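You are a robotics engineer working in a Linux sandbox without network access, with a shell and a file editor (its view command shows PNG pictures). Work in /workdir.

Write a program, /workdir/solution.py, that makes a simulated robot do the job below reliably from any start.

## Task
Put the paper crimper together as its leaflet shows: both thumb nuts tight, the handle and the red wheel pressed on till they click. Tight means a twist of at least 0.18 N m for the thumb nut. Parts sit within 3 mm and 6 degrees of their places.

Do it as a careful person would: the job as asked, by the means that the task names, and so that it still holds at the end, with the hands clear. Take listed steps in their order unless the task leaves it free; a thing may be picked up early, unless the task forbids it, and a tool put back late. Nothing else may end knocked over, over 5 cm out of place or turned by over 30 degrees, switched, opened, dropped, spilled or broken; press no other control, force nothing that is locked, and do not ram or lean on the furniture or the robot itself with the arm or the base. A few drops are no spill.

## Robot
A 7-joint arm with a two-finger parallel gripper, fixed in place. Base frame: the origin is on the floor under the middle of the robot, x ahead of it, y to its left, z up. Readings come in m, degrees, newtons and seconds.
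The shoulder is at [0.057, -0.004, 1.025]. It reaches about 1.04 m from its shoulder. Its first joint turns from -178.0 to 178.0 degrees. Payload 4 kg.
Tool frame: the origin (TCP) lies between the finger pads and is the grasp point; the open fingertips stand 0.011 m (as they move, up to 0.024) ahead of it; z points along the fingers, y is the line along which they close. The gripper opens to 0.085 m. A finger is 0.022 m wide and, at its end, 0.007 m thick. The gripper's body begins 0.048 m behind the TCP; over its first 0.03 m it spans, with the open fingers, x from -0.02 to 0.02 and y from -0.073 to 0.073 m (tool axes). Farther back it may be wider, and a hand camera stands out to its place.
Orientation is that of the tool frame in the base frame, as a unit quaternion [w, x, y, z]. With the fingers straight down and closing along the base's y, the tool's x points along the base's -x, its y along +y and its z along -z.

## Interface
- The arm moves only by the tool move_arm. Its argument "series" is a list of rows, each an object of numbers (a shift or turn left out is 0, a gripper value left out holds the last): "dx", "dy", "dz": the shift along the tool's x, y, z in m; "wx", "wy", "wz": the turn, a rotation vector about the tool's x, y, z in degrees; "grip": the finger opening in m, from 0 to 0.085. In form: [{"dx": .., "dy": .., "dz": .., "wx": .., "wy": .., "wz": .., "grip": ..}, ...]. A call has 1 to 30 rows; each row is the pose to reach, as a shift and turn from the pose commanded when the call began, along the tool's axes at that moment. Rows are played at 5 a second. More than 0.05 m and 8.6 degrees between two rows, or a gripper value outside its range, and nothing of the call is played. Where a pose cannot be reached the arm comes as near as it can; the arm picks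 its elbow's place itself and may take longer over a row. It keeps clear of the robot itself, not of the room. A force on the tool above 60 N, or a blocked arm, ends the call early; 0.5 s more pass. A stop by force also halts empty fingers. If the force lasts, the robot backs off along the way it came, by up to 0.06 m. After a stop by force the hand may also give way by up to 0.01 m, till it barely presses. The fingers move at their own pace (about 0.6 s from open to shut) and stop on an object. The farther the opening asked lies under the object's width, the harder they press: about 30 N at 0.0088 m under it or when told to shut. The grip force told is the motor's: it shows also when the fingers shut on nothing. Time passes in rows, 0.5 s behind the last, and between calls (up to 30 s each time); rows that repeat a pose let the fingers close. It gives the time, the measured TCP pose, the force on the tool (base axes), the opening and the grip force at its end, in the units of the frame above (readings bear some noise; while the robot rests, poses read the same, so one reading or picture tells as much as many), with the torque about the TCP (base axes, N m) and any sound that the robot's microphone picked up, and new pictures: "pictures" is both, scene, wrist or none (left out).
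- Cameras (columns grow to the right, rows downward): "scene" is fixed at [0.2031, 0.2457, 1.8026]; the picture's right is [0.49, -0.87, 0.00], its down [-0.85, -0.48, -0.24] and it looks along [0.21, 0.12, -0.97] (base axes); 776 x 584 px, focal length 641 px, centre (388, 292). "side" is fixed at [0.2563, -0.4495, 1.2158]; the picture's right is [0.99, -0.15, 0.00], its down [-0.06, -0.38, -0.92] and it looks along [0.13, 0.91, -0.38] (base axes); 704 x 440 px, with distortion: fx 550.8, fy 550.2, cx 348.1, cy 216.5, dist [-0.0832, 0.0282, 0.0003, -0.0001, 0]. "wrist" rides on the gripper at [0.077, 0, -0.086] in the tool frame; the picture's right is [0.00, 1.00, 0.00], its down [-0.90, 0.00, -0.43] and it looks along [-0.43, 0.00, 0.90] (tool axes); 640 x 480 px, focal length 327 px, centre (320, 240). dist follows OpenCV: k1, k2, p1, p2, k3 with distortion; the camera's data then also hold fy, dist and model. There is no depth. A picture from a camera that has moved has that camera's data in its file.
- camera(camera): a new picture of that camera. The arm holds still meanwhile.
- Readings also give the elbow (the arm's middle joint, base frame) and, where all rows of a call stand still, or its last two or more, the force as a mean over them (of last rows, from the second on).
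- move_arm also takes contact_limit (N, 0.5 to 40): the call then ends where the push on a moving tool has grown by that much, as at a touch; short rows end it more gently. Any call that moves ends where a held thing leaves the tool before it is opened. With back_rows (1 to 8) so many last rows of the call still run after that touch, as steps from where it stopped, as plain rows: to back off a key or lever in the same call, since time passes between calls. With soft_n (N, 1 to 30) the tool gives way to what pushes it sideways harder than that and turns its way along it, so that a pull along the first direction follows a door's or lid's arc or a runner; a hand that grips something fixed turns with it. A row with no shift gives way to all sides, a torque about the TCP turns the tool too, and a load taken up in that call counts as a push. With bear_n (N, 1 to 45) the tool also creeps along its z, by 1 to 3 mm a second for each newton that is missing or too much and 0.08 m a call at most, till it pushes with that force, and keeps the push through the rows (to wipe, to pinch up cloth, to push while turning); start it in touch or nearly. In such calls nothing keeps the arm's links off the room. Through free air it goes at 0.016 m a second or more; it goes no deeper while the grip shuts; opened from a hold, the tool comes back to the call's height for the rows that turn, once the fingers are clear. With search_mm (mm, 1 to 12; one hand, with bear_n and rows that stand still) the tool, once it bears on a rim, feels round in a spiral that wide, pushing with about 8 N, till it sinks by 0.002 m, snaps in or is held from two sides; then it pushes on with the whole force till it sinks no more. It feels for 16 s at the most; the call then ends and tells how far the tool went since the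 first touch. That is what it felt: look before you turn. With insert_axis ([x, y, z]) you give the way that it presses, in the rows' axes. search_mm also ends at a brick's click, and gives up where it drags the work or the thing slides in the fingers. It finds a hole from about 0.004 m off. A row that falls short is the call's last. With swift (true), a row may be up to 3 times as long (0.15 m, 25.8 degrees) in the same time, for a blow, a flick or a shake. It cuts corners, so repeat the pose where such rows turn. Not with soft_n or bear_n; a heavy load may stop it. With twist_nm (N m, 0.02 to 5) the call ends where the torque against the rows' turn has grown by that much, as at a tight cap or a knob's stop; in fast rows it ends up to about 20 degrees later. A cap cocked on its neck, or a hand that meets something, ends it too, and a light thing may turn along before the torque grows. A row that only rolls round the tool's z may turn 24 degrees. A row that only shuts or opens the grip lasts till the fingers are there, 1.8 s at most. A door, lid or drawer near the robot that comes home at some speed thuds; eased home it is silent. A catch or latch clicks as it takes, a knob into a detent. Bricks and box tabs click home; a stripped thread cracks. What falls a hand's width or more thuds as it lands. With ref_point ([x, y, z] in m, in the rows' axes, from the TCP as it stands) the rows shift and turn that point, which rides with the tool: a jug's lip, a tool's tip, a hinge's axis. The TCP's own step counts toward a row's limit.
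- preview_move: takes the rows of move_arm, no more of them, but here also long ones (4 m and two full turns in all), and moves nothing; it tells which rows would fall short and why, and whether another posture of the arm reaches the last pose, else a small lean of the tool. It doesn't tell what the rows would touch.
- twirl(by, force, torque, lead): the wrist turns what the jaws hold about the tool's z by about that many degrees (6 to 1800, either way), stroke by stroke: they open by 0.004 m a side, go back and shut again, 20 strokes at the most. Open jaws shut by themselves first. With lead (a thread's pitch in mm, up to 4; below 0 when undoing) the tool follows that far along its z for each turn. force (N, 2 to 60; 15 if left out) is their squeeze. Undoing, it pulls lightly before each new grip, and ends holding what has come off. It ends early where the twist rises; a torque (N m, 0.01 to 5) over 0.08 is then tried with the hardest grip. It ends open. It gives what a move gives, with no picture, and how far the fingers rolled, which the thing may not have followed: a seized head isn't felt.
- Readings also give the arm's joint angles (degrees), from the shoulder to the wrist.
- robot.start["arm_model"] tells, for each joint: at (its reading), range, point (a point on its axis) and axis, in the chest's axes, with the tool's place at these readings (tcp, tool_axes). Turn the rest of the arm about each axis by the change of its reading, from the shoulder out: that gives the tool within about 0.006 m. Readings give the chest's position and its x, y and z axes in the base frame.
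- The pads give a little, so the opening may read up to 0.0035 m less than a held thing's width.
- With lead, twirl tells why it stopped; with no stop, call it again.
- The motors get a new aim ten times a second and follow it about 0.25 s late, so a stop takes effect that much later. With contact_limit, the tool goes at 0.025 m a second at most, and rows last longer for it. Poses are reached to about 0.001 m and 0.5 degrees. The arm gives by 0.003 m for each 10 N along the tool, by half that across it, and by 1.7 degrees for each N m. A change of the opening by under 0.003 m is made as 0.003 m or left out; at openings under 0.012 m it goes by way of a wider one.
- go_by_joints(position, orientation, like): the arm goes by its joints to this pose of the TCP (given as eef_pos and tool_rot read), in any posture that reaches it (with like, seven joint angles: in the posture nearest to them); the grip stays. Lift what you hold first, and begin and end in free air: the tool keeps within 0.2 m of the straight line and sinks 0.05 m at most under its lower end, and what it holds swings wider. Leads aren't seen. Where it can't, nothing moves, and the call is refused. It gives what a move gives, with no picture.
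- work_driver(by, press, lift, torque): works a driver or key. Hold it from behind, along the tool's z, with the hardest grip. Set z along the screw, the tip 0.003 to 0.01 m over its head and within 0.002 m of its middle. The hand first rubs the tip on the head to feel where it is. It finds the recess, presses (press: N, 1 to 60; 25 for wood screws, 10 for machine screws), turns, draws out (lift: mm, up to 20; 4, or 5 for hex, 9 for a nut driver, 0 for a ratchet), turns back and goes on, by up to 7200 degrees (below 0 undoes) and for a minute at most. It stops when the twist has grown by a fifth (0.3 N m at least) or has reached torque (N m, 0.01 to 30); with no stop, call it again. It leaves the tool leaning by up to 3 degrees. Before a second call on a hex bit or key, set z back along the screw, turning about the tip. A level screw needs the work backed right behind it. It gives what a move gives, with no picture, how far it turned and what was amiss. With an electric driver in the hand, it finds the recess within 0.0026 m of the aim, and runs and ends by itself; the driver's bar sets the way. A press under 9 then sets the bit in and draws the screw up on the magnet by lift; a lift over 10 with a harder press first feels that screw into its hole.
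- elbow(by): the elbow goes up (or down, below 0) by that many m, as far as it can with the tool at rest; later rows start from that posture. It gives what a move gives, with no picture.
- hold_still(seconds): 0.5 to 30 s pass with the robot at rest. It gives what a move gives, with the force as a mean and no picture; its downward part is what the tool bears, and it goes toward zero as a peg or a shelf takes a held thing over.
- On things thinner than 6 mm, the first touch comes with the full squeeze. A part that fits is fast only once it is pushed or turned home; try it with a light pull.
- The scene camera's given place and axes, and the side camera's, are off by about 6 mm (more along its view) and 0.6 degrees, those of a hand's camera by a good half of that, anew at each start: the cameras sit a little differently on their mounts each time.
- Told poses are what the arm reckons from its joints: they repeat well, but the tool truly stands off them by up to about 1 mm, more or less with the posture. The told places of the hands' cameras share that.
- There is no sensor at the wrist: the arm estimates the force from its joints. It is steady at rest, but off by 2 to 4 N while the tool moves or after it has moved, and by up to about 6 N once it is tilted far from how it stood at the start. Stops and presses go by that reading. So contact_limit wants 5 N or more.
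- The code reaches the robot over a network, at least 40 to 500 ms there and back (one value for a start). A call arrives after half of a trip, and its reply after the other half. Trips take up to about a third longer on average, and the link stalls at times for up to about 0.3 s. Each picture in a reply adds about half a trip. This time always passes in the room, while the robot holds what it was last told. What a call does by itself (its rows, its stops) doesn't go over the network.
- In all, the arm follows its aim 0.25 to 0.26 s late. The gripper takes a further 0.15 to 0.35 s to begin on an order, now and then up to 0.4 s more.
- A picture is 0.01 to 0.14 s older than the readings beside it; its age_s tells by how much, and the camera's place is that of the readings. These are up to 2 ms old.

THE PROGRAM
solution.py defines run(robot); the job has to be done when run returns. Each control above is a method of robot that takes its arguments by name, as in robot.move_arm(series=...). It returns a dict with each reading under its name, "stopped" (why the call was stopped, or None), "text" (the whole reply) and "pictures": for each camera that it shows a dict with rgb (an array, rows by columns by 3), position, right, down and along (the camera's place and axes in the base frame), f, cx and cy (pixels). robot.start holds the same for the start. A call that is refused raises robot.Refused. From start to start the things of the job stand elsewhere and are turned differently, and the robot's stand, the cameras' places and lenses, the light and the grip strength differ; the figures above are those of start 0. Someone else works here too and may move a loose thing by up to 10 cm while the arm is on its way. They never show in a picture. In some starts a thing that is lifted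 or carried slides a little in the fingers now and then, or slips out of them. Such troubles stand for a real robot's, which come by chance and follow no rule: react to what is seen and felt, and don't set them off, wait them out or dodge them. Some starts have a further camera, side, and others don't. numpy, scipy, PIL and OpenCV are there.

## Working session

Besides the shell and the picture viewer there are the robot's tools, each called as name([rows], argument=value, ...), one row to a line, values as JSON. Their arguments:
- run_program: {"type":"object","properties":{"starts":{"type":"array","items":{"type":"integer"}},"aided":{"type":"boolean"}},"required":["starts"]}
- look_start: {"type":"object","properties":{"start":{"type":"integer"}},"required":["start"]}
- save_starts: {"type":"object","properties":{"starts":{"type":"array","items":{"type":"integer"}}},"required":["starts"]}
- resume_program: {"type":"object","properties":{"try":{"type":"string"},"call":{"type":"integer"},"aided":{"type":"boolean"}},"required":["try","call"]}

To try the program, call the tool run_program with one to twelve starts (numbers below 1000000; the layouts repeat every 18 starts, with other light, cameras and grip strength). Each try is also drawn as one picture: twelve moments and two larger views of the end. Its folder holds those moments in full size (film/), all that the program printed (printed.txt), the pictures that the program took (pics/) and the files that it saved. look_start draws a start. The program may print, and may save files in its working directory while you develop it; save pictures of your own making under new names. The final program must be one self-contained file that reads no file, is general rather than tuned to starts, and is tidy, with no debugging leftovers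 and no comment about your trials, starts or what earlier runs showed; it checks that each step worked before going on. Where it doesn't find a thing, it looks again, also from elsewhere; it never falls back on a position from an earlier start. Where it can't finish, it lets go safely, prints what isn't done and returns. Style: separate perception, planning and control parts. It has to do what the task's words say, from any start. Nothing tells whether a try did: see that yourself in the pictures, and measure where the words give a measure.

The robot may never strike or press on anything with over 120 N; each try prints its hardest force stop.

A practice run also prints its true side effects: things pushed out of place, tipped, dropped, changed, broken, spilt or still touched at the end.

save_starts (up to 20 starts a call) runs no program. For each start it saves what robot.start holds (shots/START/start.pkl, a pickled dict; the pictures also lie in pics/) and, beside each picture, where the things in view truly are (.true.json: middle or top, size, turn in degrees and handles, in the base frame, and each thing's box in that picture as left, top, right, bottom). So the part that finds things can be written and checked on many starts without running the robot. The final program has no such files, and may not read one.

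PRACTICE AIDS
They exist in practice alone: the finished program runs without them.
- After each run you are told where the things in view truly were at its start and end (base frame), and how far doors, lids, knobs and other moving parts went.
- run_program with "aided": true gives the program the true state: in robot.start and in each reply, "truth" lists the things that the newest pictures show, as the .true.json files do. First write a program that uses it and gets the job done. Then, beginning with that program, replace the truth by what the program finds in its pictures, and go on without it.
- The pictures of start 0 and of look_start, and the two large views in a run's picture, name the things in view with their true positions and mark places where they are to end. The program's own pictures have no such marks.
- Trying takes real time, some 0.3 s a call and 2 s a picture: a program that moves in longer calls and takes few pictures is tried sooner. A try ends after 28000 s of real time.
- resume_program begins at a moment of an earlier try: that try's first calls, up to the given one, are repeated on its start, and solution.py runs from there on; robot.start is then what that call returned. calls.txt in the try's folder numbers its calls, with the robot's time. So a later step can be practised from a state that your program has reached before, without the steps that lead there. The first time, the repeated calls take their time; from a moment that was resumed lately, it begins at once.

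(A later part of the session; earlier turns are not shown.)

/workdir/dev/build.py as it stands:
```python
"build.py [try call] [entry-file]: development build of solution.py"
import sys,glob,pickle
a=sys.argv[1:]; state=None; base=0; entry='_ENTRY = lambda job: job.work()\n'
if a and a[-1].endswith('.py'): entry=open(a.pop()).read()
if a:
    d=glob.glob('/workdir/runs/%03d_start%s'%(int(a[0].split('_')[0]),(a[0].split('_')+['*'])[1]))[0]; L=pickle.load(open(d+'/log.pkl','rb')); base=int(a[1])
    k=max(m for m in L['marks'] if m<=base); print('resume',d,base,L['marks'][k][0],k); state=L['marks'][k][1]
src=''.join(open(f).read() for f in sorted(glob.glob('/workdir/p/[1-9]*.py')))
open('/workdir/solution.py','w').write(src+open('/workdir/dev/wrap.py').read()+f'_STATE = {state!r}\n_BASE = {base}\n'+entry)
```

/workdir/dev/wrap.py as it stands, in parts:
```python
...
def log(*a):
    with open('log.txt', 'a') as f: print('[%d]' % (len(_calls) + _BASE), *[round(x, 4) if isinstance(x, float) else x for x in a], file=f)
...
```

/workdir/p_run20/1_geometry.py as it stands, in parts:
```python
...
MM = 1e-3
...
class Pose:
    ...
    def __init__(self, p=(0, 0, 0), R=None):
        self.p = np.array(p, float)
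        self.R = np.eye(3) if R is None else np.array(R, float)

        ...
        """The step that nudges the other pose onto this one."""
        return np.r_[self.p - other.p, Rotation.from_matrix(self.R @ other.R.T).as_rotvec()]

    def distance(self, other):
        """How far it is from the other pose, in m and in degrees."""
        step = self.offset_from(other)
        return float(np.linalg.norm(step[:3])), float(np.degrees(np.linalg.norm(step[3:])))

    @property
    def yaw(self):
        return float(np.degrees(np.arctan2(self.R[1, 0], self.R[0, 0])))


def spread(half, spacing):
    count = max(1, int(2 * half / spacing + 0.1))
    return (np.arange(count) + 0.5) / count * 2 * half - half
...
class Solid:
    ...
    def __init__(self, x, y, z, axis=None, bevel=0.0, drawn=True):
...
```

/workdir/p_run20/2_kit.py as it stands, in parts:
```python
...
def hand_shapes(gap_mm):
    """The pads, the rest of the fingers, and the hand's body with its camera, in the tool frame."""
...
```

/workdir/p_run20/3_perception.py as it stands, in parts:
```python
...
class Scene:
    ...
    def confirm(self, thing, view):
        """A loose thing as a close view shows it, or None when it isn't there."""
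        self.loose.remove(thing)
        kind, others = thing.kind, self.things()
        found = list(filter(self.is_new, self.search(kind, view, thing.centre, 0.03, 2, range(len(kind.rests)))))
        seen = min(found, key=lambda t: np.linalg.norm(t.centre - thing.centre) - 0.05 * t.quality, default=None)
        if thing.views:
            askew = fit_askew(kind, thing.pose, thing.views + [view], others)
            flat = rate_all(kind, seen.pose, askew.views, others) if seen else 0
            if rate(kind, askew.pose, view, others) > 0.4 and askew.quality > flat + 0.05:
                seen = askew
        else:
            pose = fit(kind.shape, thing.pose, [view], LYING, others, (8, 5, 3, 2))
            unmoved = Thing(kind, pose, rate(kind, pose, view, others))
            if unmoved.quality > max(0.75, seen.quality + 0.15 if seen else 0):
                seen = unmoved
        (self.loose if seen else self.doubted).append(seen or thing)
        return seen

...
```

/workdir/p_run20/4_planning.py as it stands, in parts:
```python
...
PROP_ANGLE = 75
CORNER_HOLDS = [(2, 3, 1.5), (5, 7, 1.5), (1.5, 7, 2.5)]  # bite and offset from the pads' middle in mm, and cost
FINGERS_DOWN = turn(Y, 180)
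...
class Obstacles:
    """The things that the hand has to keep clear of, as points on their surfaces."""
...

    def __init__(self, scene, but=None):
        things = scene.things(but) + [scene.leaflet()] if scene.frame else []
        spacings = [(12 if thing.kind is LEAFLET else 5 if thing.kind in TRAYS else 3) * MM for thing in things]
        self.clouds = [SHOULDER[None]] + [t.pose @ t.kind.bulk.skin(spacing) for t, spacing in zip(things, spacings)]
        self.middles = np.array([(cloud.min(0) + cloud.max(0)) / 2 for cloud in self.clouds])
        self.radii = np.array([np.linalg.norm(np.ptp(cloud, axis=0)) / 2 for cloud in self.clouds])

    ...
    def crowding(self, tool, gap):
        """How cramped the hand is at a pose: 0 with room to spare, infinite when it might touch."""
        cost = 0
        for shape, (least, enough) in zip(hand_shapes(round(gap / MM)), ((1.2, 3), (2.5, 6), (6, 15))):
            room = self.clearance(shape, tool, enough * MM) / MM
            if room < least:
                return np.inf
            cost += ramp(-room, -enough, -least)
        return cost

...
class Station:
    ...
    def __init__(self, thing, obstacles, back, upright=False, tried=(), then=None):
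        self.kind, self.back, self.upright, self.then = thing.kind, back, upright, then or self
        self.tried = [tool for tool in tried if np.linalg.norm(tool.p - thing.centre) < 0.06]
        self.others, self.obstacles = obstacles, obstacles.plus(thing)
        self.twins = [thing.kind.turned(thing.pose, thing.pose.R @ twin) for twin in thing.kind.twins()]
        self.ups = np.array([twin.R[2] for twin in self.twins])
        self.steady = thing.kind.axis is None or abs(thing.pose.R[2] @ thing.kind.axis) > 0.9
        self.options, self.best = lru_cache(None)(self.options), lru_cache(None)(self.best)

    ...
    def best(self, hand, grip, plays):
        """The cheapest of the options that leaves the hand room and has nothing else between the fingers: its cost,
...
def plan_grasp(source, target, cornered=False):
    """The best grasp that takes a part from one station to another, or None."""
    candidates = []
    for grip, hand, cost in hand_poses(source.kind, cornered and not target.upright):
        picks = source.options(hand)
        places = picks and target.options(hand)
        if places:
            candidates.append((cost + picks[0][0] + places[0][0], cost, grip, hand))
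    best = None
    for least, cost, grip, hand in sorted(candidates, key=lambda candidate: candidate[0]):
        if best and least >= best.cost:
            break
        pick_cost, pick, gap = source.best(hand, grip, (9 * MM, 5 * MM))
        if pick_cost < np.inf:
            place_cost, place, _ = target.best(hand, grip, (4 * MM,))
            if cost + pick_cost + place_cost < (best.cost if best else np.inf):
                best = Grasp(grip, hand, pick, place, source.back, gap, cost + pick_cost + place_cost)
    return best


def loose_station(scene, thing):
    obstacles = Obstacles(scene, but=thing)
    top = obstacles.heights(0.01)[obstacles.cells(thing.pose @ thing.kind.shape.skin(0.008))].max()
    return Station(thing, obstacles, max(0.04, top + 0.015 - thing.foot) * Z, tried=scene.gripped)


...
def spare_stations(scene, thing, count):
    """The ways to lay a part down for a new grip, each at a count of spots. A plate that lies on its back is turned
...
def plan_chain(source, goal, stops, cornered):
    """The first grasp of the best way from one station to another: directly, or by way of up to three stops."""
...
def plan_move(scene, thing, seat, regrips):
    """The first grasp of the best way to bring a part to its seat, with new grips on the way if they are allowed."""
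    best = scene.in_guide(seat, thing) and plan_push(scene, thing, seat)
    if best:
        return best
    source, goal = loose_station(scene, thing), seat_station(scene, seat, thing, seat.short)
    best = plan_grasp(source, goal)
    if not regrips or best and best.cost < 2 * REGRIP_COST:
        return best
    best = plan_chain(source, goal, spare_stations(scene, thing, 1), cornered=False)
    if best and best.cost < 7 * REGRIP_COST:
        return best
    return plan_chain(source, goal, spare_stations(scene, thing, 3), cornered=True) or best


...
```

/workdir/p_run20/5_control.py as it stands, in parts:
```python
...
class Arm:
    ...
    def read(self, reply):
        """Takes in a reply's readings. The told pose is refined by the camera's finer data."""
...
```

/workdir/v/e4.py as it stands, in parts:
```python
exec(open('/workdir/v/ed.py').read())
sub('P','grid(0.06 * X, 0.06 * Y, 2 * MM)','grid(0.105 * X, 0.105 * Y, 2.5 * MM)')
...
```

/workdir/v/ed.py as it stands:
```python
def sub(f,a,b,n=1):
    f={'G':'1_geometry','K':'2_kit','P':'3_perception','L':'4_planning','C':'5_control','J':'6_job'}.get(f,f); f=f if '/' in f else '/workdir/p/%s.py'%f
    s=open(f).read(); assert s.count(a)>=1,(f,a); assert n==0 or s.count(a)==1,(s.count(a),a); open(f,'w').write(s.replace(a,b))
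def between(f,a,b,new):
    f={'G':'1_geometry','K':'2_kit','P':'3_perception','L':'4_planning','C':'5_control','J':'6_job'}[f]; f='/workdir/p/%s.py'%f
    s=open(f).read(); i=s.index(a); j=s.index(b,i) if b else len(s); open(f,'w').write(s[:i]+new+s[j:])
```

```bash
cd /workdir; cat v/t38.py; cat v/t28.py; cat v/t29.py; cat v/t37.py; cat v/lib.py
```

```text
exec(open('/workdir/v/lib.py').read())
import collections
def table(sc,th,seat,full=True):
    src=loose_station(sc,th); print(th.centre,th.pose.R[2],src.back,(sc.frame.pose.inv()@th.centre*1e3).round())
    res=collections.defaultdict(lambda:[0,0,0,np.full(3,-99.)])
    for grip,hand,cost in hand_poses(th.kind,True):
        for c,tw in src.options(hand):
            tool=tw@hand; zf=sc.frame.pose.R.T@tool.R[:,2]; k=(round(grip.width*1e3),round(lean(tool)/5)*5*(1 if tool.R[2,0]>0 else -1),round(np.degrees(np.arctan2(-zf[1],-zf[0]))/45)*45*(lean(tool)>3)); res[k][0]+=1
            room=np.array([src.obstacles.clearance(s,tool,.02)*1e3 for s in hand_shapes(round(grip.width*1e3+10))])
            if (room-(1.2,2.5,6)).min()>(res[k][3]-(1.2,2.5,6)).min(): res[k][3]=room
            res[k][1]+=bool((room>=(1.2,2.5,6)).all())
        if src.options(hand): res[k][2]+=src.best(hand,grip,(9*MM,5*MM))[0]<np.inf
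    for k in sorted(res):
        if (res[k][3]-(1.2,2.5,6)).min()>-8: print(k,*res[k][:3],res[k][3].round(1))
    if full: t0=time.time(); g=plan_move(sc,th,seat,True); print(g and (g.cost,g.direct,lean(g.source@g.hand)),time.time()-t0)
if __name__=='__main__':
    L=load('20_311'); d,a=state_at(L,107); sc=d['scene']; seat=SEATS[len(sc.seated)]
    th=Thing(BLOCK,BLOCK.resting(LEVEL,98.3,np.array([.4339,.0195]),.7509)); sc.loose.append(th)
    table(sc,th,seat,len(sys.argv)>1)
exec(open('/workdir/v/t4.py').read().split("if __name__")[0])
def case(seed):
    rng=np.random.default_rng(seed); d=int(rng.integers(100,118)); sc=scene_of(d)
    k=int(rng.integers(13)); seat=SEATS[k]; kind=seat.kind
    if len(sc.trays)<2:
        have=[t.kind for t in sc.trays]
        for tk,sp in zip(TRAYS,TRAY_SPOTS):
            if tk not in have: sc.trays.append(Thing(tk,sc.frame.pose@Pose(sp)))
    for s in SEATS[:k+1]:
        c=[t for t in sc.loose if t.kind is s.kind]
        if c: src=c[0]; sc.loose.remove(c[0])
        elif s is seat: return None
    sc.seated=SEATS[:k]
    for _ in range(200):
        r=int(rng.integers(len(kind.rests))); a=rng.random()**.6
        p=src.centre+a*((sc.frame.pose@seat.pose).p-src.centre)+rng.normal(0,.035,3)
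        fl=sc.floors(kind,p); fl=[f for f in fl if f!=BENCH+TRAY_RIM or kind is not BRIDGE][0]
        th=Thing(kind,kind.resting(kind.rests[r],rng.random()*360,p,fl))
        pts=th.pose@kind.shape.skin(.003)
        if all(o.kind.shape.distance(o.pose.inv()@pts).min()>-.0003 for o in sc.things()+[sc.leaflet()]): break
    else: return None
    sc.loose.append(th); return d,sc,seat,th,r
def chain(sc,th,seat):
    out=[]
    for n in range(5):
        g=plan_move(sc,th,seat,True)
        if g is None: return out+['NONE']
        out.append('%.1f%s'%(g.cost,'P' if g.flat else ''))
        if g.direct: return out
        th.pose=g.flat or g.target
    return out+['LOOP']
if __name__=='__main__':
  for seed in range(int(sys.argv[1]),int(sys.argv[2])):
    c=case(seed)
    if c is None: continue
    d,sc,seat,th,r=c; t0=time.time(); loc=sc.frame.pose.inv()@th.centre; yaw=th.pose.yaw-sc.frame.pose.yaw; foot=th.foot
    out=chain(sc,th,seat)
    print(seed,d%18,seat.name,'rest',r,(loc*1e3).round(),'floor %.0f'%((foot-BENCH)*1e3),round(yaw),out,'%.0fs'%(time.time()-t0),flush=True)
exec(open('/workdir/v/t28.py').read().split("if __name__")[0] if False else open('/workdir/v/t28.py').read().rsplit("if __name__",1)[0])
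for seed in map(int,sys.argv[1:]):
    d,sc,seat,th,r=case(seed); t0=time.time(); loc=sc.frame.pose.inv()@th.centre; yaw=th.pose.yaw-sc.frame.pose.yaw; foot=th.foot
    out=chain(sc,th,seat)
    print(seed,d%18,seat.name,'rest',r,(loc*1e3).round(),'floor %.0f'%((foot-BENCH)*1e3),round(yaw),out,'%.0fs'%(time.time()-t0),flush=True)
exec(open('/workdir/v/lib.py').read())
log=lambda *a:print('   ',*[round(x,2) if isinstance(x,float) else x for x in a])
def scene_at(L,at):
    d,a=state_at(L,at); sc=d['scene']; sc.doubted=[]; return sc,a
V=lambda L,a,i:View(L['calls'][i][2]['pictures']['wrist'],a['mount'],gap_at(L,i))
for run,at,true,pairs in (('19_300',76,(.266,.69,.767),((37,38),(45,46),(53,54))),('19_304',73,(.4,.185,.767),((34,35),(42,43),(50,51),(62,63))),('19_305',56,(.239,.31,.763),((35,36),(43,44),(51,52)))):
    L=load(run); sc,a=scene_at(L,at); true=np.array(true); sc.loose=[t for t in sc.loose if t.kind is not TABLE or t.quality>.9]
    for p in pairs:
        vs=[V(L,a,i) for i in p]; v=vs[0]; ray=v.camera.R@unit(Z-.17*Y); mid=v.camera.p+ray*(.76-v.camera.p[2])/ray[2]
        print(run,p,round(np.linalg.norm(mid-true)*1e3),[round(np.linalg.norm(q-true)*1e3) for q,y in sc.strays(TABLE,vs,mid)],flush=True)
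for run,at,p,place,yaw in (('19_304',101,(92,93),(359.75,484.56,760.8),135),('19_304',73,(46,47),(304.92,459.08,795),132),('19_300',76,(75,76),(945.08,124.38,792),48),('19_305',91,(90,91),(447.8,328.46,774.61),135),('19_302',143,(118,119),(547.84,119.43,751.99),0)):
    L=load(run); sc,a=scene_at(L,at); k=NUT if '302' in run else TABLE; sc.loose=[t for t in sc.loose if t.kind is not k or t.quality>.9]
    print(run,p); sc.identify(k,[V(L,a,i) for i in p],np.array(place)*MM,yaw)
import glob,pickle,json,time,os,sys
exec(''.join(open(f).read() for f in sorted(glob.glob('/workdir/p/[1-9]*.py'))))
log=lambda *a:None
np.set_printoptions(precision=2,suppress=True,linewidth=200)
def overlay(view,things,sc=1.5,others=(),crop=None,rot=False):
    im=cv2.resize(np.clip(view.image,0,255).astype(np.uint8)[:,:,::-1],None,fx=sc,fy=sc,interpolation=cv2.INTER_CUBIC); U=[]
    for t in things:
        o=Outline(t.kind.shape,t.pose,view,[x for x in others if x is not t])
        if not len(o): continue
        d,w=o.match(view,2); U.append(o.pixels)
        for u,a,b in zip(o.pixels,d,w): cv2.circle(im,tuple(np.round(((u+.5)*sc-.5)*8).astype(int)),7,(0,255,0) if abs(a)<1 and b>.2 else (255,0,255),-1,cv2.LINE_AA,3)
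        if not crop: cv2.putText(im,'%s %.2f'%(t.kind.name[:4],t.quality),tuple((o.pixels.max(0)*sc).astype(int)),0,.5,(0,255,255),1)
    if crop:
        c=(U[0].min(0)+U[0].max(0))/2*sc if U else np.array(im.shape[1::-1])/2; W,H=crop
        x=int(np.clip(c[0]-W/2,0,im.shape[1]-W));y=int(np.clip(c[1]-H/2,0,im.shape[0]-H)); im=im[y:y+H,x:x+W]
    return im[::-1,::-1].copy() if rot else im
def sheet(ims,out='/workdir/v/a.png',W=1960):
    h=max(i.shape[0] for i in ims); w=max(i.shape[1] for i in ims)
    ims=[cv2.copyMakeBorder(i,0,h-i.shape[0],0,w-i.shape[1],0) for i in ims]
    c=max(1,min(len(ims),W//w))
    while len(ims)%c: ims.append(np.zeros_like(ims[0]))
    cv2.imwrite(out,np.vstack([np.hstack(ims[i:i+c]) for i in range(0,len(ims),c)]))
def truth(d):
    seen={}
    for c in ['scene','side','wrist']:
        for t in json.load(open(f'/workdir/shots/{d}/pics/000_{c}.true.json'))['things']: seen[(t['name'],tuple(t['centre']))]=t
    return list(seen.values())
_PICS={}
def _unpack(o):
    if isinstance(o,dict): return {k:_PICS.get(v) if k=='rgb' else _unpack(v) for k,v in o.items()}
    return o
def rundir(n): return glob.glob('/workdir/runs/%03d_start%s'%(int(str(n).split('_')[0]),(str(n).split('_')+['*'])[1]))[0]
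def load(n):
    for f in glob.glob(rundir(n)+'/pics/*.png'):
        im=cv2.imread(f)[:,:,::-1].copy(); _PICS[int(im[::7,::7].astype(int).sum())]=im
    L=pickle.load(open(rundir(n)+'/log.pkl','rb')); L['start']=_unpack(L['start'])
    L['calls']={i+1+L['base']:(a,b,_unpack(c)) for i,(a,b,c) in enumerate(L['calls'])}; L['calls'][L['base']]=('start',{},L['start']); return L
def gap_at(L,i):
    while 'opening' not in L['calls'][i][2]: i-=1
    return L['calls'][i][2]['opening']
def view_at(L,i,mount=CAMERA_MOUNT): return View(L['calls'][i][2]['pictures']['wrist'],mount,gap_at(L,i))
class Replay:
    replay=True
    class Refused(Exception): pass
    def __init__(s,L): s.L=L; s.start=L['start']; s.i=L['base']
    def __getattr__(s,name):
        def call(**kw):
            s.i+=1; n,k,o=s.L['calls'][s.i]
            assert n==name,(s.i,n,name)
            if isinstance(o,str): raise s.Refused(o)
            return o
        return call
def replay(n,upto=10**9,src=None,quiet=True):
    "runs the try's own program on its recorded replies; returns its namespace and the fits made"
    L=load(n); G={'__name__':'sol'}; exec(src or open(rundir(n)+'/solution.py').read(),G); fits=[]; f0=G['fit']; R=Replay(L)
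    def fit_(shape,start,views,*a,**k):
        if R.i>upto: raise SystemExit
        p=f0(shape,start,views,*a,**k)
        fr=sys._getframe(1); fits.append((R.i,fr.f_code.co_name,[q for q in [G['FRAME']]+G['TRAYS']+G['PARTS'] if q.shape is shape][0].name,p.p,p.R)); return p
    G['fit']=fit_
    if quiet: G['log']=lambda *a:None
    try: G['run'](R)
    except SystemExit: pass
    return G,fits
KINDS={k.name:k for k in [FRAME]+TRAYS+PARTS}
def mount_of(n):
    for l in open(rundir(n)+'/printed.txt'):
        if ' mount [' in l: return CAMERA_MOUNT.nudged(np.array(l.split('mount [')[1].split(']')[0].split(),float)*1e-3)
def picview(f,mount,gap):
    j=json.load(open(f[:-3]+'json')); j['rgb']=cv2.imread(f)[:,:,::-1].copy(); return View(j,mount,gap)
def state_at(L,i):
    G={}; src=open('/workdir/dev/wrap.py').read(); exec(src[:src.index('_marks = {}')].replace('def log','def _log'),globals())
    k=max(m for m in L['marks'] if m<=i) if i>=min(L['marks']) else min(L['marks']); return _dec(L['marks'][k][1])
def view_in(L,i):
    d,a=state_at(L,i); return View(L['calls'][i][2]['pictures']['wrist'],a['mount'],gap_at(L,i)) if 'shift' not in a else _shifted(View(L['calls'][i][2]['pictures']['wrist'],a['mount'],gap_at(L,i)),a['shift'])
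def _shifted(v,s):
    v.camera=v.camera.shifted(s); v.tool=v.tool.shifted(s); v.hand=[(h,v.tool) for h,_ in v.hand]; return v
def truth_in(L,i,name): return [t for t in L['calls'][i][2].get('truth',[]) if t['name']==name]
```

```bash
cd /workdir; grep -n "SETBACK" runs/020_*/log.txt | cut -c1-150; cat v/lg.sh
```

```text
runs/020_start306/log.txt:501:[281] SETBACK it wasn't found [475.85 456.15 923.65]
runs/020_start308/log.txt:115:[58] SETBACK the bearing block left the fingers [480.31 362.97 904.66]
runs/020_start308/log.txt:285:[155] SETBACK the bridge plate left the fingers [428.15 466.26 909.28]
runs/020_start308/log.txt:412:[217] SETBACK it can't be gripped [505.33 323.42 904.69]
runs/020_start308/log.txt:563:[298] SETBACK it can't be gripped [381.33 500.79 925.53]
runs/020_start309/log.txt:68:[40] SETBACK it wasn't found [544.4   59.3  865.94]
runs/020_start309/log.txt:153:[82] SETBACK it has slid too far in the fingers [437.82 -40.05 856.93]
runs/020_start310/log.txt:87:[46] SETBACK the fingers met something [661.45 321.47 784.81]
runs/020_start311/log.txt:198:[107] SETBACK the bearing block left the fingers [469.81  30.15 918.31]
runs/020_start311/log.txt:219:[115] SETBACK it can't be gripped [416.64  -9.08 828.26]
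runs/020_start311/log.txt:240:[123] SETBACK it can't be gripped [417.15  -8.57 829.43]
runs/020_start311/log.txt:372:[187] SETBACK it can't be gripped [420.51 -45.16 894.83]
runs/020_start311/log.txt:453:[225] SETBACK it can't be gripped [543.86 118.52 882.95]
runs/020_start311/log.txt:591:[292] SETBACK it isn't where it was [ 496.79 -437.9   833.32]
runs/020_start311/log.txt:670:[328] SETBACK it can't be gripped [537.51  37.42 891.6 ]
runs/020_start311/log.txt:812:[399] SETBACK it can't be gripped [422.12 -43.84 894.27]
#!/bin/bash
# lg.sh run from to
d=$(ls -d /workdir/runs/$(printf %03d ${1%_*})_start${1#*_}); f=$d/log.txt; [ -f $f ] || f=$d/printed.txt
awk -v a=$2 -v b=$3 '{ if (match($0,/^\[[0-9]+\]/)) n=substr($0,2,RLENGTH-2)+0; if (n>=a && n<=b) print }' $f | grep -v -E "${4:- travel |  seen }" | sed 's/  */ /g; s/stopped in row/row/; s/; the commanded.*//; s/the force on the tool changed by as much as was asked/touch/' | cut -c1-170
```

```bash
cd /workdir; grep -l "stays unsure" runs/0{19,20}_*/*.txt; cat dev/e_flip.py; cat runs/020_start30[6-9]/printed.txt runs/020_start310/printed.txt | cut -c1-200 | head -40; v/lg.sh 20_308 270 300 | head -60
```

```text
runs/020_start306/log.txt
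runs/020_start307/log.txt
def _flip(job, seat, rests):
    sc = job.scene
    things = [t for t in sc.loose if t.kind is seat.kind]
    done = False
    for rest in rests:
        def choose(seat, rest=rest):
            for t in [t for t in sc.loose if t.kind is seat.kind and any(np.linalg.norm(t.centre - o.centre) < .02 for o in things)]:
                ob = Obstacles(sc, but=t); src = loose_station(sc, t)
                gs = [plan_grasp(src, Station(Thing(t.kind, p), ob, 0.04 * Z), True) for p in spare_poses(sc, t.kind, ob, [rest], 3)]
                g = min((g for g in gs if g), key=lambda g: g.cost, default=None)
                if g:
                    g.direct = False
                    return g, t
            raise KeyError
        job.choose = choose
        try:
            job.fetch(seat)
            job.set_down(job.arm.load.grasp.target @ job.arm.load.pose.inv())
            things = [min((t for t in sc.loose if t.kind is seat.kind), key=lambda t: np.linalg.norm(t.centre - job.arm.tool.p))]; done = True
            log('FLIPPED', seat.name, things[0].centre * 1e3, things[0].pose.R[2])
        except KeyError:
            log('NOFLIP', seat.name); break
        except job.troubles as e:
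            log('FLIPTROUBLE', seat.name, e); return True
        finally:
            del job.choose
    if done: sc.loose.remove(things[0])
    checkpoint(job, 'flipped')
    return done
def _ENTRY(job):
    rng = np.random.default_rng(int(job.arm.look().image.sum()))
    job.survey()
    plan = {1: [ON_SIDE], 3 + int(rng.integers(2)) * 3: [[ON_END], [ON_SIDE]][int(rng.random() < .2)], 9: [ON_SIDE, UPSIDE_DOWN][:1 + int(rng.random() < .8)],
            11: [ON_SIDE, UPSIDE_DOWN], 12: [ON_SIDE, UPSIDE_DOWN][:1 + int(rng.random() < .7)]}
    for k, seat in enumerate(SEATS):
        if k < len(job.scene.seated): continue
        if k in plan and _flip(job, seat, plan[k]):
            try: job.take_stock(seat)
            except job.troubles as e: log('STOCKTROUBLE', e)
        if not job.fill(seat): break
        job.scene.seated.append(seat)
    job.withdraw(); print('seated', len(job.scene.seated))
carrying handle: it wasn't found
seated 13
seated 13
lower left bearing block: the bearing block left the fingers
bridge plate: the bridge plate left the fingers
bridge plate: it can't be gripped
right thumb nut: it can't be gripped
seated 13
front feed table: it wasn't found
front feed table: it has slid too far in the fingers
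seated 13
back feed table: the fingers met something
seated 13
[271] flat [0. 0. 8.] 0.0 [0. 0. 1.] 0.0
[271] askew [307.17 234.93 752.88] 22.8675 [0.58 0.64 0.5 ] 0.2582
[273] inspect [644.01 208.5 831. ] 0.0
[275] flat [634.28 173.4 756.64] -45.5409 [ 0. 1. -0.] 0.4749
[275] askew [640.4 193.05 810.95] 79.6619 [0.25 0.6 0.76] 0.2767
[275] inspect [644.69 495.16 786. ] 0.0
[277] flat [0. 0. 8.] 0.0 [0. 0. 1.] 0.0
[277] askew [641.04 486.98 771.46] -6.5778 [-0.34 0.45 0.82] 0.4742
[279] inspect [431.58 705.63 819. ] 0.0
[281] flat [0. 0. 8.] 0.0 [0. 0. 1.] 0.0
[281] askew [442.67 716.72 778.2 ] 122.7872 [0.43 0.88 0.18] 0.6981
[281] inspect [396.38 499.85 747. ] 0.0
[281] ===== left thumb nut 1667.8 [37.6, 56.3, -40.8, 70.6, 38.8, 35.9, -4.5]
[281] grasp 0.008 True False lean 0.0101 0.0 0.0263
[282] hover thumb nut [646.06 103.37 752.03] 0.7637 0.0005 0.0224 0
[284] down [-0.94 -0.5 -0.22] [-0.07 0.05 0.2 ] 0.7502
[284] both [0.09 0.07 0.32]
[285] closed 0.0269 37.0 [0.1 1.1 1. ]
[286] ===== left thumb nut held 1710.5 [-2.9, 54.7, -27.0, 69.7, 25.0, 61.7, -12.0]
[287] load thumb nut [ 1.14 -0.06 -0.38] slide [-0.76 0.01 0.78] [-0.22 -1.09 0.01] q [0.73 0.94 0.93]
[287] align [447.17 460.52 740.09] -44.648 0.7503 [ 1.04 0.31 -14.03] 0.3004 [-0.5 -0.4 0.4]
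[288] load thumb nut [ 1.14 -0.06 -0.38] slide [-0.88 0.02 0.95] [-0.06 -0.99 0. ] q [0.73 0.94 0.93]
[288] align [447.02 460.94 740.31] -44.5928 0.6841 [-0.6 0.66 0.59] 0.4636 [-0.6 0.2 1.6]
[289] enter 0.3094 [0.7 0.5 2.7]
[289] entered 0.4281 [0.27 0.04 0.31]
[290] twirl [380.88 500.01 887.72] 0.0408 600.0 [-0.8 -0.2 0.6]
[292] twirl [381.38 500.01 883.02] 0.0403 600.0 [-0.5 0.1 1.3]
[294] twirl [381.08 499.31 884.72] 0.0408 600.0 [-0.1 -0.2 -0.5]
[296] STOP twirl the twist at the wrist rose to the torque asked for
[296] twirl [381.68 500.21 886.02] 0.0403 372.0 [-1.1 1.8 1. ]
[297] tight 0.37 0.8001
[298] seated 0.81 True [0.23 0.28 0.22]
[298] ===== right thumb nut 1914.0 [53.0, 46.2, -8.8, 59.4, 6.0, 76.6, -23.0]
[298] SETBACK it can't be gripped [381.33 500.79 925.53]
[298] ===== right thumb nut setback 1914.0 [53.0, 46.2, -8.8, 59.4, 6.0, 76.6, -23.0]
```

```bash
cd /workdir; grep -n -B14 "stays unsure" runs/020_start306/log.txt | grep -v travel | sed 's/  */ /g' | cut -c1-150; grep -n -B14 "stays unsure" runs/020_start307/log.txt | grep -v travel| sed 's/  */ /g' | cut -c1-150
```

```text
269-[154] FLIPPED left thumb nut [495.3 241.69 758.28] [0. 1. 0.]
270-[154] grasp 8.6412 False False lean 30.1243 60.0 0.0263
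272-[155] hover thumb nut [494.63 249.01 756.43] 0.7901 0.0223 179.1699 0
273-[155] grasp 8.2747 False False lean 59.925 30.0 0.0263
275-[156] hover thumb nut [498.11 244.5 756.54] 0.8318 0.0217 179.0269 0
276-[156] grasp 9.2374 False False lean 30.0254 60.0 0.0263
278-[157] hover thumb nut [494.99 248.39 756.33] 0.8019 0.021 179.7078 0
279-[157] grasp 8.095 False False lean 59.8866 30.0 0.0263
281-[158] hover thumb nut [498.04 244.54 756.54] 0.8345 0.0209 179.6822 0
282:[158] FLIPTROUBLE left thumb nut its pose stays unsure
275-[162] FLIPPED left thumb nut [ 98.95 576.24 758.57] [-0. 1. -0.]
276-[162] grasp 8.3108 False False lean 29.7689 60.0 0.0263
278-[163] hover thumb nut [ 93.52 576.05 756.45] 0.7967 0.0215 178.8896 0
279-[163] grasp 7.4006 False False lean 59.9158 30.0 0.0263
281-[164] hover thumb nut [ 99.56 575.95 756.57] 0.8546 0.022 179.3393 0
282-[164] grasp 8.3842 False False lean 30.0208 60.0 0.0263
284-[165] hover thumb nut [ 93.74 575.89 756.46] 0.7902 0.0218 179.6907 0
285-[165] grasp 7.3951 False False lean 59.9005 30.0 0.0263
287-[166] hover thumb nut [ 99.24 575.88 756.55] 0.8599 0.0215 179.8354 0
288:[166] FLIPTROUBLE left thumb nut its pose stays unsure
```

```bash
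cd /workdir; v/lg.sh 20_308 232 250 "  seen " | head -50; echo; v/lg.sh 20_309 22 48 "  seen " | head -70
```

```text
[232] load bridge plate [ 0.06 -0.11 0.11] slide [-0.03 0.05 0.01] [ 0.08 0.03 -0.04] q [0.91 0.89 0.89]
[232] align [447.23 460.16 740.19] -45.1196 0.8068 [-0.16 -0.28 0.83] 0.1912 [-1.2 -0.6 -0.7]
[233] enter 0.1148 [-0.8 -1.6 0.2]
[233] load bridge plate [ 0.06 -0.11 0.11] slide [ 0.04 0.03 -0.1 ] [ 0.09 0.08 -0.01] q [0.91 0.92 0.92]
[233] entered 0.8676 [0.46 0.02 0.12]
[234] seated 0.9541 True [ 0.3 -0.01 0.32]
[234] grasp 7.2263 False False lean 30.0015 60.0 0.0263
[235] travel [ 17.3 66.8 29.9 41.2 -32.6 106.3 -8.9] [ 8.57 65.59 0. 40.2 -10.03 102.53 -19.61] [1.1 0.26]
[235] hover thumb nut [574.73 134.99 751.91] 0.8544 0.0003 0.0166 0
[237] down [-0.34 0.39 -0.41] [-1.06 -0.01 -0.21] 0.6734
[237] both [ 0.36 -0.18 0.4 ]
[238] closed 0.0269 36.7 [-0.5 1.3 3. ]
[240] travel [-20.5 62.7 -11. 87.3 -54.6 64.4 143.9] [-13.93 61.8 0. 87.63 -62.66 70.97 148.51] [0.23 0.28]
[242] FLIPPED left thumb nut [575.02 162.92 758.62] [ 0. 1. -0.01]
[242] grasp 7.6352 False False lean 59.6263 30.0 0.0263
[243] ! out of reach, approached as far as the arm can: row 16 (row 16: joint 6 at its end (1 is at the shoulder); short by 0.003 m and 9.0 degrees)
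[243] FLIPTROUBLE left thumb nut the arm stopped short (out of reach)
[244] ! out of reach, approached as far as the arm can: row 5 (row 5: joint 6 at its end (1 is at the shoulder); short by 0.016 m and 1.0 degrees)
[245] travel [ 46.9 43.9 -7.4 53.2 5.1 83.3 -93. ] [ 50.19 43.42 0. 53.55 -0. 83.02 -90.23] [1.07 0.2 ]
[246] travel [ 38.8 45.8 -27.1 53.4 19.1 84.7 -10.5] [49.96 43.02 0. 54.32 0. 82.65 0. ] [0.99 0.22]
[247] travel [ 32.5 49.6 -45.8 53.2 33.3 87.4 72.6] [49.73 43.42 0. 53.55 0. 83.02 90.23] [0.51 0.48]
[248] travel [ 47. 50.8 -48.4 50. 23.3 82. 53.6] [ 63.96 43.33 0. 52.18 -14.4 79.84 73.01] [1.09 0.47]
[249] travel [ 12.5 50.9 -32.6 40.1 24.5 93.3 42.2] [22.61 47.8 0. 40.92 0. 91.28 52.39] [0.83 0.37]
[249] frame [446.19 461.1 739.51] -44.8037 mount [ 1.17 -2.23 -1.5 -1.11 -0.7 -3.84] 0.8477
[249] inspect [574.61 159.52 751.99] -9.3303
[250] travel [ 17.1 42.2 -5.2 87.6 4.8 50.4 -66.7] [ 20.21 42.07 0. 87.66 -0. 50.27 -62.98] [0.47 0.27]

[22] down [ 0.39 -0.64 0.88] [ 0.2 -0.12 0.11] 0.965
[22] both [-0.05 -0.14 0.22]
[23] closed 0.014 42.5 [ 1. -0.6 0.9]
[26] travel [-81.2 88.1 -71.6 61.5 24.1 100.2 114.2] [-57.16 68.78 0. 62.73 -28.88 102.61 155.66] [0.18 0.19]
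[28] FLIPPED back feed table [ 450.12 -231.82 767.56] [-0. -1. -0.01]
[28] ===== flipped 130.4 [-81.6, 86.9, -73.0, 61.9, 23.3, 101.1, 113.0]
[30] ! out of reach, approached as far as the arm can: row 6 (row 6: joint 6 at its end (1 is at the shoulder); short by 0.005 m and 0.0 degrees)
[30] STOCKTROUBLE the arm stopped short (out of reach)
[30] ===== back feed table 134.9 [-78.7, 66.2, -76.5, 50.8, 4.1, 117.8, 101.1]
[30] grasp 1.5758 True False lean 0.0462 0.1746 0.014
[32] travel [ -24. 44.5 11.8 78. -9.4 58.3 -142.7] [ -30.26 44.51 0. 77.44 -0.05 58.05 -149.63] [1.26 0.24]
[32] hover feed table [ 550.89 -232.24 753.17] 0.8705 0.0008 0.0888 0
[34] down [ 0.26 -0.65 0.41] [ 0. -0.11 0.14] 0.9715
[34] both [ 0. -0.09 0.15]
[35] closed 0.014 42.6 [ 0.1 -0.4 0.2]
[36] ===== back feed table held 156.3 [-24.3, 46.6, 10.9, 79.6, -9.4, 54.7, -142.7]
[37] travel [-13.8 39.7 -33.5 93.3 25.5 54.6 -28.4] [ 7.12 35.16 0. 93.82 0.06 50.85 -7.17] [1.54 0.31]
[37] load feed table [ 0.35 -0. 0.95] slide [ 0.28 -0.06 -0.25] [ 0.12 -0.23 0.16] q [0.95 0.95 0.95]
[37] align [492.15 9.61 740.93] -89.9524 0.788 [ 1.55 -0.19 -15.64] 0.2954 [ 1. -2.1 0. ]
[38] load feed table [ 0.35 -0. 0.95] slide [ 0.16 -0.04 0.05] [-0.05 -0.09 0.06] q [0.95 0.92 0.92]
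[38] align [492.11 9.86 739.95] -89.9817 0.6667 [0.17 0.4 0.14] 0.274 [ 0. -1.5 0.1]
[39] enter 0.3089 [-0.4 -1.6 1.9]
[39] load feed table [ 0.35 -0. 0.95] slide [ 0.26 -0.02 -0.21] [ 0.11 -0.13 0.16] q [0.95 0.94 0.94]
[39] entered 0.9452 [0.48 0.19 0.31]
[40] seated 0.9719 True [ 0.02 -0.15 -0.21]
[40] ===== front feed table 171.0 [-14.1, 39.7, -34.1, 92.8, 25.8, 55.3, -28.6]
[40] SETBACK it wasn't found [544.4 59.3 865.94]
[40] ===== front feed table setback 171.0 [-14.1, 39.7, -34.1, 92.8, 25.8, 55.3, -28.6]
[42] travel [-39.5 34.7 -65.7 92.4 32.6 74.3 59.8] [ 0.95 20.15 0. 93.64 0. 66.22 90.32] [0.55 0.2 ]
[43] travel [-27.8 25.7 -42.4 92.8 18.3 69. -17.5] [ 1.27 19.85 0. 94.09 -0. 66.07 -0. ] [0.36 0.39]
[44] travel [-13.3 21.5 -20.8 93.4 8.4 66.5 -98.5] [ 1.58 20.15 0. 93.64 -0. 66.22 -90.32] [0.53 0.2 ]
[45] travel [ 10.3 25. -31. 86. 13.3 72.7 -103. ] [ 30.96 21.88 0. 86.83 -0. 71.3 -90.96] [0.74 0.15]
[46] travel [-40.4 25.9 -0.8 80.9 0.2 73.4 -95.7] [-39.43 25.83 0. 80.63 -0. 73.54 -95.57] [2. 0.35]
[46] frame [491.72 9.41 740.04] -90.0375 mount [-0.2 -1.38 -3.03 4.32 -2.46 4.68] 0.8679
[46] inspect [550.5 -18.04 748.91] 90.6231
[47] travel [-31.7 42.8 -46.3 93.4 35. 59.3 32.3] [-4. 33.96 0. 94.32 0. 51.73 61.9 ] [0.99 0.09]
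[48] travel [-10.5 35.2 -15.7 94. 11.1 52.4 -71.4] [ -0.21 33.96 0. 94.32 -0. 51.73 -61.9 ] [0.98 0.24]
[48] flat [548.56 1.72 774.92] -89.767 [0. 1. 0.] 0.41
[48] askew [540.52 -15.05 759.83] 81.4358 [0.02 0.26 0.97] 0.165
```

```bash
cd /workdir; grep -l "elbow(by" runs/*/solution.py | head; grep -h "posture" runs/*/log.txt runs/*/printed.txt 2>/dev/null | cut -c1-200 | head -20
```

```text
[2] posture [1.9, 6.5, -3.0, 89.5, 0.3, 84.0, 139.2] [  4.81   6.49   0.    89.64   0.    83.86 139.31] (0.0008196336976299403, 0.12715531545726474)
[2] posture [4.7, 6.6, -0.4, 89.5, 0.2, 83.9, 139.3] [  5.1    6.5    0.    89.64   0.    83.87 139.27] (0.0007995169235918188, 0.16231573498113008)
[2] posture [-8.5, 6.7, -0.3, 89.3, 0.1, 84.2, 141.4] [ -8.2    6.54   0.    89.59  -0.    83.87 141.17] (0.0039720568583280986, 0.1579174339217687)
[2] posture [0.8, 6.5, 0.2, 89.7, 0.0, 83.9, 139.9] [  0.9    6.47   0.    89.67   0.    83.86 139.87] (0.0010579855535568445, 0.3068088359359508)
[2] posture [12.4, 6.9, -2.2, 89.2, 0.3, 84.1, 137.7] [ 14.49   6.69   0.    89.41   0.    83.9  137.95] (0.001307522622725907, 0.15276987324221766)
[2] posture [-7.2, 6.4, 0.0, 89.8, 0.1, 83.7, 141.2] [ -6.96   6.52   0.    89.61  -0.    83.87 140.99] (0.0008147012479318226, 0.14302066265898988)
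[78] posture [70.9, 11.7, -1.6, 83.3, 0.2, 85.1, -148.1] [  72.44   11.63    0.     83.42    0.     84.95 -147.83] (0.00117523571099581, 0.28548286857545807)
[2] posture [-11.7, 6.7, 0.5, 89.4, 0.1, 84.0, -138.1] [ -12.1     6.62    0.     89.49   -0.     83.88 -138.28] (0.0006589239150765364, 0.23233460714092033)
[135] posture [52.2, 9.5, -2.0, 86.0, 0.5, 84.5, -146.9] [  53.99    9.44    0.     86.15    0.     84.41 -146.64] (0.000525369197421653, 0.12572711338595297)
[2] posture [10.7, 6.9, -3.7, 89.2, 0.6, 84.1, 137.8] [ 14.     6.68   0.    89.43   0.    83.89 138.02] (0.0009890117656525708, 0.41254252583338447)
[161] posture [71.7, 11.4, 1.5, 83.5, -0.4, 85.2, -147.1] [  70.72   11.4     0.     83.7     0.     84.89 -147.75] (0.00011844095271153282, 0.16253900062657436)
[74] posture [72.6, 11.8, 0.2, 83.1, 0.0, 85.3, -147.5] [  72.48   11.63    0.     83.41    0.     84.95 -147.83] (0.0020147061487473528, 0.33035602680775344)
[183] posture [-78.3, 12.5, -0.1, 82.2, 0.0, 85.5, 148.3] [-77.98  12.37   0.    82.48  -0.    85.16 148.03] (0.0010760934765803834, 0.256212493323767)
[31] posture [4.2, 6.5, -1.2, 89.6, 0.1, 83.9, 139.2] [  5.54   6.5    0.    89.63   0.    83.87 139.21] (0.0006433637532599536, 0.17502512689702784)
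[331] posture [5.4, 6.4, 0.8, 89.6, -0.3, 84.0, 139.9] [  5.13   6.5    0.    89.64   0.    83.87 139.27] (0.0014667134242426023, 0.17893774387711076)
```

```bash
cd /workdir; cat > /tmp/e.py <<'EOF'
exec(open('/workdir/v/ed.py').read())
# 1: tight tier
sub('L','''CORNER_HOLDS =''','''ROOM = ((1.2, 3), (2.5, 6), (6, 15))  # the least and the ample room, in mm, for the pads, the fingers and the body
TIGHT_ROOM = ((0.5, 3), (-1, 6), (3, 15))
CORNER_HOLDS =''')
sub('L','''    def __init__(self, scene, but=None):
        things = scene.things(but)''','''    def __init__(self, scene, but=None, room=ROOM):
        self.room = room
        things = scene.things(but)''')
sub('L','''hand_shapes(round(gap / MM)), ((1.2, 3), (2.5, 6), (6, 15))):''','''hand_shapes(round(gap / MM)), self.room):''')
sub('L','''source.best(hand, grip, (9 * MM, 5 * MM))''','''source.best(hand, grip, (9 * MM, 5 * MM) if source.others.room is ROOM else (4 * MM, 2.5 * MM))''')
sub('L','''def loose_station(scene, thing):
    obstacles = Obstacles(scene, but=thing)''','''def loose_station(scene, thing, room=ROOM):
    obstacles = Obstacles(scene, thing, room)''')
sub('L','''    return plan_chain(source, goal, spare_stations(scene, thing, 3), cornered=True) or best
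''','''    stops = spare_stations(scene, thing, 3)
    return (plan_chain(source, goal, stops, cornered=True) or best
            or plan_chain(loose_station(scene, thing, TIGHT_ROOM), goal, stops, cornered=True))
''')
# 2: sticky side
sub('K','''    @property
    def foot(self):''','''    @property
    def steady(self):
        """Whether it lies so that it can't roll."""
        return self.kind.axis is None or abs(self.pose.R[2] @ self.kind.axis) > 0.9

    @property
    def foot(self):''')
sub('L','''        self.steady = thing.kind.axis is None or abs(thing.pose.R[2] @ thing.kind.axis) > 0.9
''','')
sub('L','''        self.kind, self.back, self.upright, self.then = thing.kind, back, upright, then or self
''','''        self.kind, self.steady, self.back, self.upright, self.then = thing.kind, thing.steady, back, upright, then or self
''')
sub('P','''            if unmoved.quality > max(0.75, seen.quality + 0.15 if seen else 0):''','''            least, lead = (0.75, 0.15) if thing.steady or kind.long else (0.6, -0.12)
            if unmoved.quality > max(least, seen.quality + lead if seen else 0):''')
sub('P','''        """A loose thing as a close view shows it, or None when it isn't there."""''','''        """A loose thing as a close view shows it, or None when it isn't there. One view hardly tells the ends of a
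        short round part apart, so one that lies on its side is taken to face as it did."""''')
EOF
python3 /tmp/e.py; export OMP_NUM_THREADS=1; python3 v/t38.py full | tail -3
cat > dev/e_t.py <<'EOF'
def _ENTRY(job):
    r = job.arm.robot
    for by in (0.3, 0.3):
        o = r.elbow(by=by); job.arm.read(o); log(o['joint angles'], o['elbow'], o['eef_pos'], o['clock'], o['text'][:300])
EOF
python3 dev/build.py 20_309 28 dev/e_t.py
```

```text
(26, 45, np.int64(0)) 36 0 0 [ 0.3  0.5 20. ]
(26, 60, np.int64(0)) 36 0 4 [ 5.   2.2 20. ]
(np.float64(21.721001024648324), False, np.float64(59.999999999999986)) 90.96752643585205
resume /workdir/runs/020_start309 28 flipped 28
```

resume_program(try="020_start309", call=28, aided=true)

```text
start 309: the program ran to its end; ended at 135 s after 2 calls; force stops 0; side effects: none; picture: runs/021_start309/film.png
truly, at the start (base frame, m): fluted roller middle [0.46, 0.255, 0.762], turned -166.0 degrees; rubber roller middle [0.53, 0.267, 0.762], turned -159.0 degrees; bridge plate middle [0.365, 0.252, 0.76], turned -88.0 degrees; feed table middle [0.55, -0.232, 0.753], turned -90.0 degrees; bearing block middle [0.4, -0.19, 0.754], turned -90.0 degrees; bearing block middle [0.358, -0.19, 0.754], turned -94.0 degrees; feed table middle [0.472, -0.232, 0.753], turned -90.0 degrees; bearing block middle [0.421, -0.288, 0.754], turned 78.0 degrees; bearing block middle [0.343, -0.245, 0.754], turned -90.0 degrees; thumb nut middle [0.35, -0.31, 0.752], turned -90.0 degrees; thumb nut middle [0.295, -0.14, 0.748], turned -127.0 degrees; carrying handle middle [0.373, -0.363, 0.751], turned 28.0 degrees; turning wheel middle [0.51, -0.365, 0.757], turned -90.0 degrees; fittings tray middle [0.45, -0.29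, 0.746], turned -90.0 degrees
truly, at the end (base frame, m): fluted roller middle [0.49, 0.001, 0.782], turned 180.0 degrees; rubber roller middle [0.53, 0.267, 0.762], turned -162.0 degrees; bridge plate middle [0.365, 0.252, 0.76], turned -88.0 degrees; feed table middle [0.55, -0.232, 0.753], turned -90.0 degrees; bearing block middle [0.4, -0.19, 0.754], turned -90.0 degrees; bearing block middle [0.358, -0.19, 0.754], turned -94.0 degrees; feed table middle [0.449, -0.231, 0.767], turned -180.0 degrees; bearing block middle [0.421, -0.288, 0.754], turned 78.0 degrees; bearing block middle [0.343, -0.245, 0.754], turned -90.0 degrees; thumb nut middle [0.35, -0.31, 0.752], turned -90.0 degrees; thumb nut middle [0.295, -0.14, 0.748], turned -127.0 degrees; carrying handle middle [0.373, -0.363, 0.751], turned 28.0 degrees; turning wheel middle [0.51, -0.365, 0.757], turned -90.0 degrees; fittings tray middle [0.45, -0.29, 0.746], turned -90.0 degrees; crimper frame middle [0.49, 0.01, 0.804], turned -90.0 degrees; crimper leaflet middle [0.713, 0.001, 0.873], turned -89.0 degrees
```

```bash
cd /workdir; cat runs/021_start309/log.txt
```

```text
[29]   ! out of reach, approached as far as the arm can: row 1
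[29] [-60.0, 67.2, -5.8, 63.3, -25.4, 102.4, 152.4] [0.2491, -0.338, 1.189] [0.3992, -0.2581, 0.8342] 133.7 clock: 133.7
eef_pos: [0.3992, -0.2581, 0.8342]
tool_rot: [-0.354, 0.61, 0.612, 0.358]
contact_force: [1.0, -0.3, -1.6]
ft_torque: [0.08, -0.1, -0.04]
opening: 0.0227
grasp_force: 0.0
joint angles: [-60.0, 67.2, -5.8, 63.3, -25.4, 102.4, 152.4]
elbow: [0.2491, -0.338, 1.189]
out of reach, approached
[30]   ! out of reach, approached as far as the arm can: row 1
[30] [-60.0, 67.2, -5.9, 63.3, -25.3, 102.4, 152.4] [0.2489, -0.3389, 1.1881] [0.3992, -0.258, 0.8342] 134.9 clock: 134.9
eef_pos: [0.3992, -0.258, 0.8342]
tool_rot: [-0.354, 0.609, 0.613, 0.358]
contact_force: [1.0, -0.2, -1.5]
ft_torque: [0.06, -0.11, -0.04]
opening: 0.0227
grasp_force: 0.0
joint angles: [-60.0, 67.2, -5.9, 63.3, -25.3, 102.4, 152.4]
elbow: [0.2489, -0.3389, 1.1881]
out of reach, approac
[30] end; cpu 0.539
```

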